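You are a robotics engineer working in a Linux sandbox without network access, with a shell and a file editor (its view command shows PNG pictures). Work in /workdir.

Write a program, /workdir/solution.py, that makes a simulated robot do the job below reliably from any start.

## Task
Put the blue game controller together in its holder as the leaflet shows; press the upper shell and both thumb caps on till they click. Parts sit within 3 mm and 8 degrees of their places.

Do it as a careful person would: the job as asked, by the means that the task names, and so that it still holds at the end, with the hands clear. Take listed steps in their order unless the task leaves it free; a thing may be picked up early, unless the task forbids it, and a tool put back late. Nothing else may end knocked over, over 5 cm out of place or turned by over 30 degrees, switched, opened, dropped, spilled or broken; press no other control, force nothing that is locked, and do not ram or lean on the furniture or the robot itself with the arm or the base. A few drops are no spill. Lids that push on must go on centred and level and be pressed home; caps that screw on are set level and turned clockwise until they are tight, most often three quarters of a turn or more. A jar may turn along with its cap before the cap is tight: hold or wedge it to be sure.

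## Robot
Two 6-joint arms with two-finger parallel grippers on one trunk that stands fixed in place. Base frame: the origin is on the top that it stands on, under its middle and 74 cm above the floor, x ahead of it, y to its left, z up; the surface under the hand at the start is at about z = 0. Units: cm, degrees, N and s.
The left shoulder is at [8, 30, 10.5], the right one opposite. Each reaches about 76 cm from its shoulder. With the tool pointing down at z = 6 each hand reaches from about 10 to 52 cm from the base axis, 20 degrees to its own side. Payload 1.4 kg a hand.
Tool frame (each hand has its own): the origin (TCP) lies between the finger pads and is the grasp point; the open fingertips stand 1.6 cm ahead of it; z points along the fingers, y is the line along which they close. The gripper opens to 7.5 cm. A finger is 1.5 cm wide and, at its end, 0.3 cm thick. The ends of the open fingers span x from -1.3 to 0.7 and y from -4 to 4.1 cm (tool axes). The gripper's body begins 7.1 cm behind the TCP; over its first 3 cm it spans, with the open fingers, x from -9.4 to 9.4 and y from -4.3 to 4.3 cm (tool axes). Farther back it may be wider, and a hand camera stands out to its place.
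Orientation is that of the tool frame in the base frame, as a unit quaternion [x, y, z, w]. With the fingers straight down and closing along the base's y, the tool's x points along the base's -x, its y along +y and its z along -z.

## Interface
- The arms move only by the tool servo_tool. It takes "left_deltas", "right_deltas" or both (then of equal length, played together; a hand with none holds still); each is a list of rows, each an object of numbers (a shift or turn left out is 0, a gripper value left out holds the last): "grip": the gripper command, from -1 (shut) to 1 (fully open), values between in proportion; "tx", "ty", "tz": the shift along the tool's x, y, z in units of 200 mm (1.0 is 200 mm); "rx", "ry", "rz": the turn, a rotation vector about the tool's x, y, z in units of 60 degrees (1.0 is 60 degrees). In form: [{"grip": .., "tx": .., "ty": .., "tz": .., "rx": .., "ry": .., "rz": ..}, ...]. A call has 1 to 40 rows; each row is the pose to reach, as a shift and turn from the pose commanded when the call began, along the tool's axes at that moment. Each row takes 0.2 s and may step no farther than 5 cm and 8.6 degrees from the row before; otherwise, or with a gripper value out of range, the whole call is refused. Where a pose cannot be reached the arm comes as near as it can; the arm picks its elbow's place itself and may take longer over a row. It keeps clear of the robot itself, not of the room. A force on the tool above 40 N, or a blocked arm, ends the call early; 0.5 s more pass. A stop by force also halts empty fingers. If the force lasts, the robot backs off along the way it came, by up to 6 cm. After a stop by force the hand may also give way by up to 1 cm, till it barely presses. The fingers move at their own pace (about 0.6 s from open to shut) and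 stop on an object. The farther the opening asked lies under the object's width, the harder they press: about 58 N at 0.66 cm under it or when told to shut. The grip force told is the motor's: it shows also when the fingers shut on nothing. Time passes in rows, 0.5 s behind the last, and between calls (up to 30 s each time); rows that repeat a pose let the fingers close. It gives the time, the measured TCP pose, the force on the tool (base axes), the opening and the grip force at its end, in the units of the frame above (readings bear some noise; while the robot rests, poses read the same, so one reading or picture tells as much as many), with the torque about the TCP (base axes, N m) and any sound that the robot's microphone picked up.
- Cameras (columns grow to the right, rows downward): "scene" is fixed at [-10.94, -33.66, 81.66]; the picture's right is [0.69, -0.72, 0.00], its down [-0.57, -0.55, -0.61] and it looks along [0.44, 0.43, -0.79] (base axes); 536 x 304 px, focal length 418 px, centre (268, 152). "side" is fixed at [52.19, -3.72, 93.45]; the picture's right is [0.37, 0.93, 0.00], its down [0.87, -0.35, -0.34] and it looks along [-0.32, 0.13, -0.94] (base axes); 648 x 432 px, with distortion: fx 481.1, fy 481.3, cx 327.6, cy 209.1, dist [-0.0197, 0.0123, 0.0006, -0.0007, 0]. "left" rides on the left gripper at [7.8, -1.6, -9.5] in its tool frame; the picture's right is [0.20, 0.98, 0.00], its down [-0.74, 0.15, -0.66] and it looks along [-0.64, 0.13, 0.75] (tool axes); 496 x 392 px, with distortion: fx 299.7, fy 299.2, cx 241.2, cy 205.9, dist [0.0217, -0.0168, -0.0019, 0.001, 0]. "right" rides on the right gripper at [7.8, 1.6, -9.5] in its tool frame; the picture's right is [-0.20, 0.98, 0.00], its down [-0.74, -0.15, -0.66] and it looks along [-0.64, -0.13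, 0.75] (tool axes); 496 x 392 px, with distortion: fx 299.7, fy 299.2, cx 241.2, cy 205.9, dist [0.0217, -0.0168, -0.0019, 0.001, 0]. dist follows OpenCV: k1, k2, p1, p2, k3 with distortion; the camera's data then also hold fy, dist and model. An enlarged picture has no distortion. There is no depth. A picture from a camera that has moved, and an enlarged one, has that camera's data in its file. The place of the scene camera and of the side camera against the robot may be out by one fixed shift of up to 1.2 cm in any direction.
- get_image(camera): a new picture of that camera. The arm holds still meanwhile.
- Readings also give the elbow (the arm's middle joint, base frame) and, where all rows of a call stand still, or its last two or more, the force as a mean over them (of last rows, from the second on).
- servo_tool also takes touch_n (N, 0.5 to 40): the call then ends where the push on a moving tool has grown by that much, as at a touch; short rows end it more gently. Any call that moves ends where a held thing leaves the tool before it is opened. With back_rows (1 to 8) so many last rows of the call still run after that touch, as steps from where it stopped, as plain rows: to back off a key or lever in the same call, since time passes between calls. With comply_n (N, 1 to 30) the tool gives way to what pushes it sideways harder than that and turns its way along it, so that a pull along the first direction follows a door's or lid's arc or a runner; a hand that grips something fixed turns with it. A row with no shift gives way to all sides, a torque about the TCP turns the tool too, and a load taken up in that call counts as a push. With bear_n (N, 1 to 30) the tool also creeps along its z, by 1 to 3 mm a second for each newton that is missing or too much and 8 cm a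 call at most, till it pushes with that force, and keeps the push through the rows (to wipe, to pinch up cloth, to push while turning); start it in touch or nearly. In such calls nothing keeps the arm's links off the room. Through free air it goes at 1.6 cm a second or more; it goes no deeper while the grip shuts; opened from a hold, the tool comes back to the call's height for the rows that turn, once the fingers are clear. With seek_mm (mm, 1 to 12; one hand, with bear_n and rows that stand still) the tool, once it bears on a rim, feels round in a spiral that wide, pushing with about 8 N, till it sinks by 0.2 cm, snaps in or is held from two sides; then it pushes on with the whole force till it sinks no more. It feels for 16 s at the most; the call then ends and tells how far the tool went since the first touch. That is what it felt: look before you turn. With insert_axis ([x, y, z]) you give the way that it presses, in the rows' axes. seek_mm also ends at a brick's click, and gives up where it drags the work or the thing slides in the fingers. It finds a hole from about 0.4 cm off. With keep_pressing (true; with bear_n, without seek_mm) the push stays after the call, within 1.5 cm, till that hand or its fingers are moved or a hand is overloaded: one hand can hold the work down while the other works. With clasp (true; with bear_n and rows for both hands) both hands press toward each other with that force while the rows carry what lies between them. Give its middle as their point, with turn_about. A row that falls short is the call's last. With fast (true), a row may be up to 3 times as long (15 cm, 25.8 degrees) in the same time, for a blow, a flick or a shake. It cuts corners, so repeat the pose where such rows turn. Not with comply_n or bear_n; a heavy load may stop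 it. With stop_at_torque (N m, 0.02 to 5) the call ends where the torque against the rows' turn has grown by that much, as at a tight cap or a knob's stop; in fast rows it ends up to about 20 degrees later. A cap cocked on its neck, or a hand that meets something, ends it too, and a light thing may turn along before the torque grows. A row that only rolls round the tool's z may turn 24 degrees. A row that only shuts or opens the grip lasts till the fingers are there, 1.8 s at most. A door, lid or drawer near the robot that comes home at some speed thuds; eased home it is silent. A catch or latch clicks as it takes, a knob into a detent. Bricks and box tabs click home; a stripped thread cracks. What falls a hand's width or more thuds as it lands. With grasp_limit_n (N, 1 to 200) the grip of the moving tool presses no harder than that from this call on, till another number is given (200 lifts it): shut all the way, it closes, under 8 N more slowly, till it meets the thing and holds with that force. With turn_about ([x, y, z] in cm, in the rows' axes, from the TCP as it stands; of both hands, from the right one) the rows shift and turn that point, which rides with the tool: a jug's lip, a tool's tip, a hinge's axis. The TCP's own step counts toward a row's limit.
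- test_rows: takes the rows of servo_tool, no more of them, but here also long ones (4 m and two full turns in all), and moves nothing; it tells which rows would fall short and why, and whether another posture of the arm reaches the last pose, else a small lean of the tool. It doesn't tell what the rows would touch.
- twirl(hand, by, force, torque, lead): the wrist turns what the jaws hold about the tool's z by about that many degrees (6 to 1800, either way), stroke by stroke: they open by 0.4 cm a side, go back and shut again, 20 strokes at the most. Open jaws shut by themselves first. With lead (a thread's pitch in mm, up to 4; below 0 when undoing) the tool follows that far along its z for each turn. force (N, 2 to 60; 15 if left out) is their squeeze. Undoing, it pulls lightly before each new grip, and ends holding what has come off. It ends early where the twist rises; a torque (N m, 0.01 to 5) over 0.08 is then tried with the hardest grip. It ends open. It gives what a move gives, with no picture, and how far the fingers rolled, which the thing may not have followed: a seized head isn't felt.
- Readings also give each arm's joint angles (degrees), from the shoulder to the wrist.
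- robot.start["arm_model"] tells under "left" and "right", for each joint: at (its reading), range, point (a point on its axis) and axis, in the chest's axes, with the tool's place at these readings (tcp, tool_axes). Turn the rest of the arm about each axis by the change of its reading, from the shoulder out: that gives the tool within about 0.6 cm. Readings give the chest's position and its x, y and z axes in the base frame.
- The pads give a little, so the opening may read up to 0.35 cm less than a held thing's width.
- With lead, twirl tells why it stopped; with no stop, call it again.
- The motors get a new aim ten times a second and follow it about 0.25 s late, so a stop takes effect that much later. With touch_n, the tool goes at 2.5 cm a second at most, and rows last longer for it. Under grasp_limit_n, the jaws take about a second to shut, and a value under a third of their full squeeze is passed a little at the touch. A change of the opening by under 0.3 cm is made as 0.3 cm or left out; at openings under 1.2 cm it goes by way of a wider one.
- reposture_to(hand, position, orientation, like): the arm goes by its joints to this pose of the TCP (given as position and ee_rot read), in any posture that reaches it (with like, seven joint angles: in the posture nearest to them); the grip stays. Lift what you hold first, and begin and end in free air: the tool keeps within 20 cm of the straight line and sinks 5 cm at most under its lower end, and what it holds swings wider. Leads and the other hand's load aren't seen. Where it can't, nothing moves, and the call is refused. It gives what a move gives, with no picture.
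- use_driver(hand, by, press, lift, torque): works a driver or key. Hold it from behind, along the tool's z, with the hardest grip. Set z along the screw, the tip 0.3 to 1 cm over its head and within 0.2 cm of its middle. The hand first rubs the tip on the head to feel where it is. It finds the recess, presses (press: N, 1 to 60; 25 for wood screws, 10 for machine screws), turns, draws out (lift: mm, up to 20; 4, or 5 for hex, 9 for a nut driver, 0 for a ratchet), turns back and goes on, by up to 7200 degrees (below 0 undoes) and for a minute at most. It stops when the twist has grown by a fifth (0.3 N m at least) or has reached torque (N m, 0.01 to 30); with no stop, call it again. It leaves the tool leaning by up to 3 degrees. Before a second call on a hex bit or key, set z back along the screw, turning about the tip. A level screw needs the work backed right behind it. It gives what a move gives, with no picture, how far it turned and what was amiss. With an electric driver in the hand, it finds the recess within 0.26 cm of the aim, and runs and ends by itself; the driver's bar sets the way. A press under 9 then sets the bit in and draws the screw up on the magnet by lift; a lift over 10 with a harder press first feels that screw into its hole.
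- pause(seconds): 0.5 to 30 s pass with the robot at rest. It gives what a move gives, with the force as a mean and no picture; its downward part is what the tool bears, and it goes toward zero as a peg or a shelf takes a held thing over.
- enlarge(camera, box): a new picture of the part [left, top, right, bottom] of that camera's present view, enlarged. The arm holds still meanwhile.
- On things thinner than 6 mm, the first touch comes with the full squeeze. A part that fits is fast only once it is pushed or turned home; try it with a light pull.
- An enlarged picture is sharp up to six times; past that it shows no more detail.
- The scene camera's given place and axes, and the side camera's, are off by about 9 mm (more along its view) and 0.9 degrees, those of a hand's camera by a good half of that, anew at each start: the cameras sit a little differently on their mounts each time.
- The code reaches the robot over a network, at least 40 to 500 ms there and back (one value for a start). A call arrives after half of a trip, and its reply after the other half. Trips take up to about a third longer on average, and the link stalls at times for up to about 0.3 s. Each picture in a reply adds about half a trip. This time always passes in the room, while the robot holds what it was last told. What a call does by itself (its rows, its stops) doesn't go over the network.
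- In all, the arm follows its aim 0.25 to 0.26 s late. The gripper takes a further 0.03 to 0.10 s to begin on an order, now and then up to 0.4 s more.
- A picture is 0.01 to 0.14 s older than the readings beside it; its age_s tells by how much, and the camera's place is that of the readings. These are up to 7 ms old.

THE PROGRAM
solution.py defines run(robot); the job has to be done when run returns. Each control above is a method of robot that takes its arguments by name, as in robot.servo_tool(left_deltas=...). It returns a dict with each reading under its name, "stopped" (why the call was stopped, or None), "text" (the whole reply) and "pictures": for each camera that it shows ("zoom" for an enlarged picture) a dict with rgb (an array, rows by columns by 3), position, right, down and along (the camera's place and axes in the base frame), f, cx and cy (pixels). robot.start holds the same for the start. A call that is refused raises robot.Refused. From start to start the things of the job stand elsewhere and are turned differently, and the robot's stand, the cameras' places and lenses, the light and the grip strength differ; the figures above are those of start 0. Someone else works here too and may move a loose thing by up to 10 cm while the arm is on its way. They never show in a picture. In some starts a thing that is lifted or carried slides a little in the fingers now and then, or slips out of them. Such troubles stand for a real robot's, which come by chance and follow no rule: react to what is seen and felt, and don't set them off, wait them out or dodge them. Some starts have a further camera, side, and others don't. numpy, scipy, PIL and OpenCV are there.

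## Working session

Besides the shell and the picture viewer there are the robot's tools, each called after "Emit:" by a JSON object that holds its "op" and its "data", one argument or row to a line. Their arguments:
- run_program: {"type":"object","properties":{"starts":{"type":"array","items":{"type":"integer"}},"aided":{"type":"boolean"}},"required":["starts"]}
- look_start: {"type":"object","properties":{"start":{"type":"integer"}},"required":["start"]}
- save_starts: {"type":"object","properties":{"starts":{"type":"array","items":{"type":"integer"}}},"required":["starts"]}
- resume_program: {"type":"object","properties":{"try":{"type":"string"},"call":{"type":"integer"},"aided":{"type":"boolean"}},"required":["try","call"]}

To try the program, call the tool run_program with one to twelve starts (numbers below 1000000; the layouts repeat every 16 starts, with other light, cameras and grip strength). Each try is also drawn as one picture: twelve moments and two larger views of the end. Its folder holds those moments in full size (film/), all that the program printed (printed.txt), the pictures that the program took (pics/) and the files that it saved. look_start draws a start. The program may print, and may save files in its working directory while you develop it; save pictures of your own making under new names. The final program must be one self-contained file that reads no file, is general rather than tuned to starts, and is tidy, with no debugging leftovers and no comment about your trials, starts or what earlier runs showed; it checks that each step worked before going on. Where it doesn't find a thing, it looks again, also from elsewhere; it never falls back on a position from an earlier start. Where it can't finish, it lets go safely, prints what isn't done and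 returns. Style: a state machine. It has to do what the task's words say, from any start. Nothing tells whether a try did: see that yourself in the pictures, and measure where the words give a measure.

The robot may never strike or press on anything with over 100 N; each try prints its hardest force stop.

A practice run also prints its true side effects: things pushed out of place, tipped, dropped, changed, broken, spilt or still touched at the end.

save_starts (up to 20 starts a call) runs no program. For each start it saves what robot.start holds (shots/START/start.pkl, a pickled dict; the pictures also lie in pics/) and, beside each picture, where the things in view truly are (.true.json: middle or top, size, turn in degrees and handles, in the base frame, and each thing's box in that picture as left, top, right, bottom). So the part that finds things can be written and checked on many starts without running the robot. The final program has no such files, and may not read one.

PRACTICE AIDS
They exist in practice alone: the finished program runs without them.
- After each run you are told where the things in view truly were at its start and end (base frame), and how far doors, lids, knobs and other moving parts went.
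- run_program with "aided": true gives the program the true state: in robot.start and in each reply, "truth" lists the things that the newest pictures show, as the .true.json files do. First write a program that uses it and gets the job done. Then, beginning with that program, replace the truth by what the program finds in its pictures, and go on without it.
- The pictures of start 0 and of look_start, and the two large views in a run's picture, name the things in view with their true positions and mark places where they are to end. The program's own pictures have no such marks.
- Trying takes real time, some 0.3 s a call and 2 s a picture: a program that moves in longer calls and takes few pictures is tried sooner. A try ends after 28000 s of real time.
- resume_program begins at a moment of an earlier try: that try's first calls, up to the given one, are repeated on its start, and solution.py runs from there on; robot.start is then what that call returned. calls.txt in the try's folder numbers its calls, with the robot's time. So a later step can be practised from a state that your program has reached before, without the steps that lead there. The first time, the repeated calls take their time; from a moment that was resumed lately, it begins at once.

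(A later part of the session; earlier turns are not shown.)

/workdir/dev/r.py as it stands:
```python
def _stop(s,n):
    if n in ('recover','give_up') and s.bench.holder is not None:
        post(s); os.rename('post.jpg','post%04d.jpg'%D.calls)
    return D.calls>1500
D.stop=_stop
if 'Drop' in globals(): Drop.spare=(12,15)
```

```bash
cd /workdir && ls && wc -l src/*.py dev/tail.py dev/r.py dev/drop.py && cat build.sh
```

```text
__pycache__
build.sh
dev
lg
mont.py
pics
runs
shots
solution.py
src
start0
tools_montage.py
tools_truth.py
    80 src/a_head.py
   109 src/b_mesh.py
   119 src/c_models.py
   265 src/d_fit.py
   260 src/e_arm.py
   176 src/f_room.py
   130 src/g_parts.py
   299 src/h_bench.py
   158 src/i_plan.py
   536 src/j_job.py
   134 dev/tail.py
     6 dev/r.py
    20 dev/drop.py
  2292 total
#!/bin/bash
# usage: build.sh [extra dev files]
cd /workdir; cat src/[a-z]_*.py "$@" > solution.py; python3 -m py_compile solution.py
```

```bash
cd /workdir && cat dev/tail.py && cat dev/r.py && cat dev/drop.py
```

```text
# ======== dev tail: logging, checkpoints
import pickle, time, os, glob, sys
np.set_printoptions(precision=2,suppress=True,linewidth=200)
NAMES={'red motor':'red rumble motor','yellow motor':'yellow rumble motor','battery':'battery pack','board':'controller board','key row':'orange key row','cross key':'cross key','upper shell':'upper controller shell','left thumb cap':'thumb cap','right thumb cap':'thumb cap'}
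class D: fmax=0; clock=0; n=0; calls=0; t0=time.time(); job=None; state=''; fits=[]; log=open('log.txt','w'); truth={}; stop=None; cpu=0
def L(*a): print(f'[{D.calls} {time.time()-D.t0:.0f}s]',*a,file=D.log,flush=True)
_print=print
def print(*a,**k):
    if 'file' not in k: L('PRINT',*a)
    _print(*a,**k)
def vpack(v): return dict(jpg=cv2.imencode('.png',np.clip(v.rgb,0,255).astype('u1'))[1],f=v.f,centre=v.centre,pose=v.pose.copy())
def shot(tag,views,placed):
    ims=[]
    for v in views:
        im=np.clip(255*(np.maximum(v.rgb,0)/255)**0.8,0,255).astype('u1')[...,::-1].copy()
        for k,(mesh,T) in enumerate(placed[:1]):
            e=Edges(v,mesh,T,list(placed[1:]),spacing=4)
            if len(e):
                e.search(3); g,b=e.match(T,1.2)
                for p,bb in zip(e.pixels,b): im[int(round(p[1])),int(round(p[0]))]=(0,255,0) if bb>0.4 else (0,0,255)
        ims.append(cv2.resize(im,(496,392)))
    D.n+=1; os.makedirs('f',exist_ok=True); name='f/%03d_%s'%(D.n,tag.replace(' ','_')); cv2.imwrite(name+'.jpg',np.hstack(ims)); return name
def mname(mesh):
    for p in D.job.bench.parts:
        if p.mesh is mesh: return p.name
    return 'assembly'
_close_fit=close_fit
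def close_fit(views,mesh,guess,slack,others=(),*a,**k):
    f=_close_fit(views,mesh,guess,slack,others,*a,**k); f.args=(views,mesh,guess,slack,others)
    if sys._getframe(1).f_code.co_name not in ('<genexpr>','<listcomp>','locate','best_fit'): note(f,sys._getframe(1).f_code.co_name)
    return f
def note(f,who,extra=''):
    views,mesh,guess,slack,others=f.args
    name=shot(f'{who}_{mname(mesh)}_{f.score:.2f}',views,[(mesh,f.pose),*others])
    pickle.dump(dict(views=[vpack(v) for v in views],mesh=vars(mesh),guess=guess,slack=slack,others=[(vars(m),T) for m,T in others],pose=f.pose),open(name+'.pkl','wb'))
    L(f'   #{D.n} {who} {mname(mesh)} score {f.score:.2f} n {f.count} at',f.pose[:3,3],f'yaw {yaw_of(f.pose):.1f} tilt {tilt_of(f.pose):.1f} moved',step_between(guess,f.pose),extra)
_locate=Bench.locate
def locate(s,*a,**k):
    f=_locate(s,*a,**k); note(f,'locate',a[0].name); return f
Bench.locate=locate
_choose=Job.choose_move
def choose(s,part):
    _choose(s,part); m=s.move; t=m.source@m.grasp
    L('  move',m.hand.name,m.part.name,f'cost {m.cost:.1f}',(m.hold.yaw,round(m.hold.width,2),np.round(m.hold.middle,1).tolist()),'open %.1f'%m.opening,'tool yaw %.0f tilt %.0f'%(yaw_of(t@inv(DOWN)),180-tilt_of(t)),'from',m.source[:3,3],'tilt %.0f'%tilt_of(m.source),'spot',None if m.spot is None else (m.spot[:2,3],round(yaw_of(m.spot)),round(tilt_of(m.spot))),'' if m.pull is None else m.pull,'AT' if m.at_hand() else '')
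Job.choose_move=choose
_measure=Job.measure
def measure(s,*a,**k):
    m=_measure(s,*a,**k); L('  miss',m,'F',s.hand.force,'grip',step_between(np.eye(4),s.move.grasp@s.grip),'err',s.hand.error); return m
Job.measure=measure
_reck=reckoned
def reckoned(seen,eye,expected,*a):
    T=_reck(seen,eye,expected,*a)
    if sys._getframe(1).f_code.co_name!='fit_held': L('  reckoned off',seen+T[:3,3]-expected,'shift',T[:3,3])
    return T
def post(s):
    b=s.bench; ims=[]
    for c in b.cameras+[s.hand]: ims.append(cv2.resize(c.look().rgb[...,::-1].astype('u1'),(600,392)))
    for c in b.cameras+[s.hand]: ims.append(cv2.resize(c.look(s.hand.pose[:3,3]-(0,0,2),16).rgb[...,::-1].astype('u1'),(600,392)))
    k=len(ims)//2; cv2.imwrite('post.jpg',np.vstack([np.hstack(ims[:k]),np.hstack(ims[k:])]))
    if s.part and NAMES[s.part.name] in D.truth: t=D.truth[NAMES[s.part.name]]; L('  truth',t['name'],t['centre'],t['yaw'],t['tilt'],t['foot_top_z'],'hand',s.hand.pose[:3,3],s.hand.opening)
    return True
_top=TopView.__init__
def top(s,view,shown):
    _top(s,view,shown); im=np.clip(view.sample(view.project(CELLS)[0]),0,255).astype('u1')[...,::-1]*shown[...,None]; c=np.zeros_like(im); c[shown&s.bare]=(60,90,60)
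    for t,col in dict(warm=(0,140,255),blue=(255,80,0),green=(0,255,0),light=(255,255,255),dark=(255,0,255)).items(): c[shown&s.tints[t]]=col
    D.n+=1; os.makedirs('f',exist_ok=True); cv2.imwrite('f/%03d_top.png'%D.n,np.hstack([im[::-1,::-1],c[::-1,::-1]])); pickle.dump(dict(view=vpack(view),shown=shown),open('f/%03d_top.pkl'%D.n,'wb'))
TopView.__init__=top
class Spy:
    def __init__(s,r): s.r=r; s.start=r.start; s.Refused=r.Refused
    def __getattr__(s,n):
        def call(**k):
            t=time.time(); out=getattr(s.r,n)(**k); D.calls+=1; D.cpu+=time.time()-t
            for t in sorted(out.get('truth',[]) or [],key=lambda t:t['centre'][2]): D.truth[t['name']]=t
            D.fmax=max(D.fmax,out.get('left_ft_force',[0,0,0])[2]); D.clock=out.get('clock',0)
            if out.get('stopped'): L('  STOP',out['stopped'])
            x=[p for p in out['text'].split('\n') if not p.startswith(('clock','left_','right_','chest','left joints','right joints','stops so far'))]
            x=[p for p in x if p.strip() and not p.startswith('(')] if n=='servo_tool' else [p for p in x if 'sound' in p or 'click' in p]
            if x: L('  SAYS',x)
            return out
        return call
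def save(job,name):
    b=job.bench; m=job.move; H=lambda h:dict(error=h.error,doubt=h.doubt,mount=h.mount,home=h.home,aim=h.aim,calibrated=h.calibrated)
    d=dict(state=name,calls=D.calls,holder=b.holder,built={k:T for k,(_,T) in b.built.items()},free=b.free,taken=b.taken,poses=[p.pose for p in b.parts],parts=[{k:getattr(p,k) for k in ('fallen','shifted','failed_grasps','false_places','setbacks','moves','approaches','pressings')} for p in b.parts],clicks=job.link.clicks,
           left=H(b.left),right=H(b.right),hand=job.hand.name,part=job.part and job.part.name,start=D.start,cams={c.name:c.lens.pose for c in b.cameras},
           job={k:v for k,v in vars(job).items() if k not in ('bench','hand','part','move','find_holder','link','cover')},cover=job.cover and job.cover.name,
           move=m and dict(part=m.part.name,hand=m.hand.name,hold=vars(m.hold),rest={k:v for k,v in vars(m).items() if k not in ('part','hand','hold')}))
    os.makedirs('ck',exist_ok=True); pickle.dump({k:v for k,v in d.items() if k!='start'},open('ck/%04d.pkl'%D.calls,'wb'))
def restore(job,d,reply):
    b=job.bench; P={p.name:p for p in b.parts}
    if d['holder'] is not None: b.put_holder(d['holder'])
    for k,T in d['built'].items(): b.built[k]=(P[k].mesh,P[k].seat) if k in P else b.built[k]
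    b.free,b.taken=d['free'],d['taken']
    for p,T in zip(b.parts,d['poses']): p.pose=T
    for p,x in zip(b.parts,d.get('parts',[])): vars(p).update(x)
    for c in b.cameras: c.lens.pose=d['cams'][c.name]
    for n in ('left','right'):
        h=getattr(b,n)
        if reply is not None: h.note(reply); h.aim=h.read
        vars(h).update(d[n])
    job.cover=P.get(d.get('cover'))
    if b.holder is not None: b.put_holder(b.holder)
    job.hand=getattr(b,d['hand']); job.part=P.get(d['part']); vars(job).update(d['job'])
    if d['move']:
        m=d['move']; job.move=Move.__new__(Move); vars(job.move).update(m['rest']); job.move.part=P[m['part']]; job.move.hand=getattr(b,m['hand'])
        job.move.hold=Hold(*[m['hold'][k] for k in ('yaw','width','tip','middle','frame') if k in m['hold']])
    D.calls=d['calls']; job.link.clicks=d.get('clicks',0)
def wrap_state(name):
    f=getattr(Job,name)
    def g(s):
        L('==',name,s.part.name if s.part else '',f'(t {D.clock:.0f})'); save(s,name)
        if D.stop and D.stop(s,name): return None
        D.fmax=0
        try: r=f(s)
        finally:
            if name=='press': L('  bore',D.fmax)
        if name=='survey':
            for p in s.bench.parts: L('  found',p.name,None if p.pose is None else (p.pose[:3,3],round(yaw_of(p.pose))))
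        if name in ('inspect','approach') and NAMES[s.part.name] in D.truth: t=D.truth[NAMES[s.part.name]]; L('  truth',t['centre'],t['yaw'],t['tilt'],t['foot_top_z'])
        return r
    g.__name__=name; setattr(Job,name,g)
for _n,_f in list(vars(Job).items()):
    if callable(_f) and getattr(_f,'__code__',None) and _f.__code__.co_argcount==1 and _n in STATES if 'STATES' in globals() else _n in ('find_holder','take_bearings','survey','next_part','search','plan','approach','grasp','set_aside','carry','insert','press','release','inspect','recover','give_up','finish','review','come_down','rake'): wrap_state(_n)
RESUME=None
def run(robot):
    spy=Spy(robot); D.start=None
    if robot.start['clock']>0:
        reply=robot.start; spy.start=pickle.load(open(RESUME[0]+'/start.pkl','rb')); pickle.dump(spy.start,open('start.pkl','wb'))
        D.job=job=Job(spy); d=pickle.load(open(RESUME[0]+'/ck/%04d.pkl'%RESUME[1],'rb')); restore(job,d,reply)
        first=getattr(job,RESUME[2] if len(RESUME)>2 else d['state']); job.find_holder=lambda:first
    else:
        pickle.dump(dict(robot.start),open('start.pkl','wb')); D.job=job=Job(spy)
    job.run(); L('END')
def _stop(s,n):
    if n in ('recover','give_up') and s.bench.holder is not None:
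        post(s); os.rename('post.jpg','post%04d.jpg'%D.calls)
    return D.calls>1500
D.stop=_stop
if 'Drop' in globals(): Drop.spare=(12,15)
# ======== dev only: let a held part fall now and then, to practise the recovery
import zlib
class Drop: rng=None; p=0.3; left=4; spare=()
_play=Hand.play
def play(s,poses,opening=None,gain=1.0,**o):
    job=D.job
    if Drop.rng is None:
        st=job.link.start; Drop.rng=np.random.default_rng(zlib.crc32(st['pictures']['scene']['rgb'].tobytes())+D.calls)
        for k in Drop.spare:
            if pickle.load(open(f'/workdir/shots/{k}/start.pkl','rb'))['left_position']==st['left_position']: Drop.left=0
    who=sys._getframe(1).f_code.co_name; up=sys._getframe(2).f_code.co_name
    lifting=who=='go' and up=='grasp'; carrying=who=='travel' and up in ('carry','set_aside')
    if job.grip is not None and Drop.left>0 and (lifting or carrying) and Drop.rng.random()<Drop.p*(0.3 if lifting else 0.7):
        Drop.left-=1; n=int(Drop.rng.integers(len(poses)))+1
        _play(s,poses[:n],opening,gain,**o); w=s.opening
        L('  DROP',job.move.part.name,'at',job.held_middle(),'holder frame',apply(inv(job.bench.holder),job.held_middle()))
        _play(s,[poses[n-1]]*3,min(w+1.0,7.5),0.0); _play(s,[poses[n-1]]*3,0,0.0)
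        return 'the held thing left the tool'
    return _play(s,poses,opening,gain,**o)
Hand.play=play
```

```bash
cd /workdir && cat src/a_head.py src/b_mesh.py src/c_models.py
```

```text
"""Assemble the blue game controller in its holder.

Every part is known as a small coloured mesh.  The hand cameras fit these meshes to the
edges in their pictures, which tells where a part lies, how it sits in the fingers and
where its seat is.  A state machine fetches, seats and checks one part after the other.
Units: cm, degrees, N.  Poses are 4x4 matrices.
"""
import contextlib
import itertools

import cv2
import numpy as np
from scipy import ndimage
from scipy.linalg import block_diag
from scipy.spatial import ConvexHull
from scipy.spatial.distance import cdist
from scipy.spatial.transform import Rotation


# ---------------------------------------------------------------- poses

def pose(position=(0, 0, 0), rotation=None):
    T = np.eye(4)
    T[:3, 3] = position
    if rotation is not None:
        T[:3, :3] = rotation
    return T


def turn(vector):
    """Rotation matrix of a rotation vector given in degrees."""
    return cv2.Rodrigues(np.radians(np.asarray(vector, float)))[0]


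def turn_vector(rotation):
    return Rotation.from_matrix(rotation[:3, :3]).as_rotvec(degrees=True)


def flat(x=0.0, y=0.0, z=0.0, yaw=0.0):
    return pose((x, y, z), turn((0, 0, yaw)))


def inv(T):
    return pose(-T[:3, :3].T @ T[:3, 3], T[:3, :3].T)


def apply(T, points):
    return np.asarray(points, float) @ T[:3, :3].T + T[:3, 3]


def yaw_of(T):
    return np.degrees(np.arctan2(T[1, 0] - T[0, 1], T[0, 0] + T[1, 1]))


def tilt_of(T):
    return np.degrees(np.arccos(np.clip(T[2, 2], -1, 1)))


def wrap(angle, period=360.0):
    return (angle + period / 2) % period - period / 2


def norm(vector):
    return float(np.linalg.norm(vector))


def nudged(T, step):
    """T shifted by step[:3] and turned about its own origin by step[3:]."""
    return pose(T[:3, 3] + step[:3], turn(step[3:]) @ T[:3, :3])


def angle_between(A, B):
    return norm(turn_vector(inv(A) @ B))


def step_between(A, B):
    """The step that nudges A onto B."""
    return np.r_[B[:3, 3] - A[:3, 3], turn_vector(B[:3, :3] @ A[:3, :3].T)]


# ---------------------------------------------------------------- meshes

def circle(radius, x=0.0, y=0.0, corners=20):
    a = np.arange(corners) * 2 * np.pi / corners
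    radius *= 1 + (np.pi / corners) ** 2 / 3
    return np.c_[x + radius * np.cos(a), y + radius * np.sin(a)]


def oblong(length, width, x=0.0, y=0.0, radius=0.0):
    """Counter-clockwise outline of a rectangle, with rounded corners if a radius is given."""
    points = []
    for k, (sx, sy) in enumerate(((1, 1), (-1, 1), (-1, -1), (1, -1))):
        for a in np.radians(90 * k + np.linspace(0, 90, 4 if radius else 1)):
            points.append((x + sx * (length / 2 - radius) + radius * np.cos(a),
                           y + sy * (width / 2 - radius) + radius * np.sin(a)))
    return np.array(points)


def cross(length, width, x=0.0, y=0.0):
    a, b = length / 2, width / 2
    quarter = np.array([a - 1j * b, a + 1j * b, b + 1j * b])
    points = np.concatenate([quarter * 1j ** k for k in range(4)])
    return np.c_[x + points.real, y + points.imag]


def inset(outline, by):
    side = np.roll(outline, -1, 0) - outline
    ahead = np.c_[-side[:, 1], side[:, 0]] / np.linalg.norm(side, axis=1)[:, None]
    behind = np.roll(ahead, 1, 0)
    return outline + by * (ahead + behind) / (1 + (ahead * behind).sum(1))[:, None]


def triangulate(outline):
    """Ear clipping of a counter-clockwise polygon."""
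    def area(a, b, c):
        return (b[0] - a[0]) * (c[..., 1] - a[1]) - (b[1] - a[1]) * (c[..., 0] - a[0])

    left, triangles = list(range(len(outline))), []
    while len(left) > 2:
        for k in range(len(left)):
            ear = [left[k - 2], left[k - 1], left[k]]
            a, b, c = outline[ear]
            rest = outline[[i for i in left if i not in ear]]
            inside = (area(a, b, rest) > 0) & (area(b, c, rest) > 0) & (area(c, a, rest) > 0)
            if area(a, b, c) > 0 and not inside.any():
                break
        triangles.append(ear)
        left.remove(ear[1])
    return triangles


SOLID, PIERCED, MOUTH = range(3)


class Mesh:
    """Coloured triangles, and the lines between them that may show as edges.

    A line of sight that passes both mouths of a hole goes on through all pierced faces.
    """

    def __init__(self):
        self.points = np.zeros((0, 3))
        self.faces = np.zeros((0, 3), int)
        self.colours = np.zeros((0, 3))
        self.kinds = np.zeros(0, int)
        self.lines = np.zeros((0, 2), int)

    def loft(self, colour, *rings, kind=SOLID):
        """Skin rings of (outline, height[, colour from here on]) and close both ends."""
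        n = len(rings[0][0])
        here = np.arange(n)
        after = (here + 1) % n
        for k, (outline, height, *paint) in enumerate(rings):
            colour = paint[0] if paint else colour
            first = len(self.points)
            self.points = np.vstack([self.points, np.c_[outline, np.broadcast_to(height, n)]])
            lines = [np.c_[here, after]]
            if k < len(rings) - 1:
                faces = np.vstack([np.c_[here, after, after + n], np.c_[here, after + n, here + n]])
                lines.append(np.c_[here, here + n])
            else:
                faces = np.array(triangulate(outline))
            if k == 0 and len(rings) > 1:
                faces = np.vstack([faces, np.array(triangulate(outline))[:, ::-1]])
            self.faces = np.vstack([self.faces, faces + first])
            self.lines = np.vstack([self.lines, np.vstack(lines) + first])
            self.colours = np.vstack([self.colours, np.tile(colour, (len(faces), 1))])
            self.kinds = np.r_[self.kinds, np.full(len(faces), kind)]
        return self

    def prism(self, colour, outline, foot, top):
        return self.loft(colour, (outline, foot), (outline, top))

    def patch(self, colour, outline, height, kind=SOLID):
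        return self.loft(colour, (outline, height + 0.002), kind=kind)


def joined(placed):
    """One mesh out of several (mesh, pose) pairs."""
    whole = Mesh()
    for mesh, T in placed:
        whole.faces = np.vstack([whole.faces, mesh.faces + len(whole.points)])
        whole.lines = np.vstack([whole.lines, mesh.lines + len(whole.points)])
        whole.colours = np.vstack([whole.colours, mesh.colours])
        whole.kinds = np.r_[whole.kinds, mesh.kinds]
        whole.points = np.vstack([whole.points, apply(T, mesh.points)])
    return whole


# ---------------------------------------------------------------- the things of the job
# The holder's frame lies on the table under the lower shell: x runs along the controller
# to the robot's right, y away from the robot.  A part's frame lies in its underside.

TABLE, BLACK, GREY, WHITE = (85, 125, 100), (42, 42, 44), (165, 165, 165), (205, 205, 200)
BLUE, DEEP_BLUE, ORANGE = (55, 100, 170), (42, 78, 135), (225, 120, 40)

HALF_OUTLINE = np.array([(3.77, -0.97), (4.07, -2.81), (4.33, -3.53), (4.85, -4.10), (5.56, -4.42), (6.33, -4.44),
                         (7.05, -4.16), (7.59, -3.65), (7.91, -2.97), (7.94, -2.23), (7.46, 0.83), (7.50, 2.36),
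                         (7.32, 3.27), (6.85, 3.97), (6.14, 4.45), (5.30, 4.62)])
OUTLINE = np.vstack([HALF_OUTLINE, HALF_OUTLINE[::-1] * (-1, 1)])
FLOOR, RIM, POST_TOP, LEAFLET_SETBACK = 0.9, 1.81, 2.1, 17.15


def leaflet_mesh():
    """The leaflet's sheet, which leans back from the middle of its lower edge."""
    return joined([(Mesh().prism(WHITE, oblong(42, 28.6, 0, 14.3), -0.3, 0), pose((0, 0, 0.1), turn((68, 0, 0))))])


def plate_mesh():
    mesh = Mesh().prism((200, 200, 195), oblong(18.92, 12.33, radius=0.77), 0, 0.6)
    pins = [(0, 5.07), (0, -1.42)]
    for side in (1, -1):
        pins += [(side * 4.49, 5.07), (side * 8.05, -0.06), (side * 6.24, -4.89)]
        for y in (5.4, -5.38):
            mesh.patch((150, 150, 150), circle(0.4, side * 8.7, y, 12), 0.6)
    for x, y in pins:
        mesh.loft((200, 200, 195), (circle(0.4, x, y, 10), 0.6), (circle(0.32, x, y, 10), 1.42))
    return mesh


def lower_shell_mesh():
    inner = inset(OUTLINE, 0.23)
    mesh = Mesh().loft(BLUE, (inset(OUTLINE, 0.045), 0.6), (OUTLINE, RIM), (inner, RIM), (inner, FLOOR, DEEP_BLUE))
    for side in (1, -1):
        ring, well = circle(1.24, side * 5.92, -2.36), circle(1.033, side * 5.92, -2.36)
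        mesh.loft(BLUE, (ring, FLOOR), (ring, 1.515), (well, 1.515), (well, FLOOR + 0.01, DEEP_BLUE))
        mesh.prism(BLUE, oblong(4.37, 0.22, 0, 1.8 + side * 1.67), FLOOR, 1.25)
        mesh.prism(BLUE, oblong(0.22, 2.3, side * 2.6, 1.8), FLOOR, 1.25)
        for y in (0.33, 3.43):
            mesh.prism(BLUE, circle(0.35, side * 3.5, y, 12), FLOOR, POST_TOP)
        mesh.prism(BLUE, circle(0.187, side * 3.5, 3.43, 10), POST_TOP, 2.7)
    return mesh


def motor_mesh(band, weight):
    body = circle(0.99, corners=28)
    mesh = Mesh().loft((60, 70, 70), (body, 0), (body, 0.23, band), (body, 1.47, (115, 150, 135)),
                       (body, 1.73, (170, 170, 175)))
    return mesh.prism((150, 110, 25), circle(weight, corners=28), 1.885, 2.3)


def battery_mesh():
    mesh = Mesh().prism(WHITE, oblong(4.8, 3.02, radius=0.185), 0, 1.0)
    for y in (1.0, -1.0):
        mesh.patch(ORANGE, oblong(4.2, 0.5, 0, y), 1.0)
    return mesh.patch(ORANGE, circle(0.33, corners=12), 1.0)


def board_mesh():
    mesh = Mesh().prism((30, 85, 45), oblong(12.4, 4.4, radius=0.57), 0, 0.16)
    for outer, inner in ((oblong(2.395, 2.395, 0, -0.8, 0.29), oblong(1.477, 1.477, 0, -0.8, 0.01)),
                         (oblong(5.49, 1.39, 0, 1.448, 0.2), oblong(5.075, 0.98, 0, 1.448, 0.01))):
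        mesh.loft(GREY, (outer, 0.16), (outer, 0.58), (inner, 0.58), (inner, 0.255, (125, 125, 125)))
    for x in (5.0, -5.0):
        box, stick = oblong(1.58, 1.58, x), circle(0.21, x, 0, 10)
        mesh.loft((80, 100, 85), (box, 0.16), (box, 1.067, GREY))
        mesh.prism(BLACK, circle(0.44, x, 0, 12), 1.067, 1.29)
        mesh.loft(WHITE, (stick, 1.29), (stick, 1.95), (circle(0.12, x, 0, 10), 2.09))
    return mesh


def key_row_mesh():
    strip = oblong(5.0, 0.9)
    mesh = Mesh().loft((75, 75, 78), (strip, 0), (strip, 0.52, (50, 50, 52)))
    for x in 1.157 * np.arange(-1.5, 2):
        key, crown = oblong(0.92, 0.835, x, 0, 0.145), oblong(0.6, 0.52, x, 0, 0.08)
        mesh.loft((255, 140, 40), (key, 0.52), (key, 1.48), (crown, 1.7, (220, 120, 38)))
    return mesh


def cross_key_mesh():
    side, disc, arms = (185, 182, 150), circle(1.25, corners=24), cross(2.21, 0.806)
    mesh = Mesh().prism(side, oblong(1.4, 1.4), 0, 0.3).loft(side, (disc, 0.3), (disc, 0.51, (160, 157, 130)))
    return mesh.loft(side, (arms, 0.51), (arms, 1.51, (175, 172, 142)), (inset(arms, 0.126), 1.7, (190, 187, 155)))


def upper_shell_mesh():
    top, dark = 1.83, (22, 34, 50)
    mesh = Mesh().loft((65, 110, 185), (OUTLINE, 0), (OUTLINE, top), kind=PIERCED)
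    for hole in (circle(0.77, 5.0, 1.86), circle(0.77, -5.0, 1.86), cross(2.37, 0.97, 0, 1.07),
                 oblong(4.52, 0.93, 0, 3.295)):
        mesh.patch(dark, hole, top, MOUTH).patch(dark, hole, top - 0.25, MOUTH)
    return mesh


def cap_mesh():
    stem, head, crown = (circle(radius, corners=24) for radius in (0.58, 1.0, 0.88))
    return Mesh().loft(BLACK, (stem, 0), (stem, 1.04), (head, 1.04), (head, 1.565, (50, 50, 52)),
                       (crown, 1.7, (56, 56, 58)))


def finger_mesh(opening):
    """Both fingers in the tool frame: wedges whose straight edge faces the hand camera."""
    mesh = Mesh()
    for side in (1, -1):
        rings = []
        for z, back, thickness in ((-7.5, -6.4, 2.38), (-4.78, -6.4, 2.38), (-2.67, -4.36, 1.47),
                                   (-0.86, -2.86, 0.71), (1.6, -0.44, 0.26)):
            front, inner = 0.7 - 0.014 * (1.6 - z), 0.054 * (1.6 - z) - 0.05
            middle = side * (opening + thickness + inner) / 2
            rings.append((oblong(front - back, thickness - inner, (front + back) / 2, middle), z))
        mesh.loft(BLACK, *rings)
    return mesh


PLATE, LOWER_SHELL = plate_mesh(), lower_shell_mesh()
```

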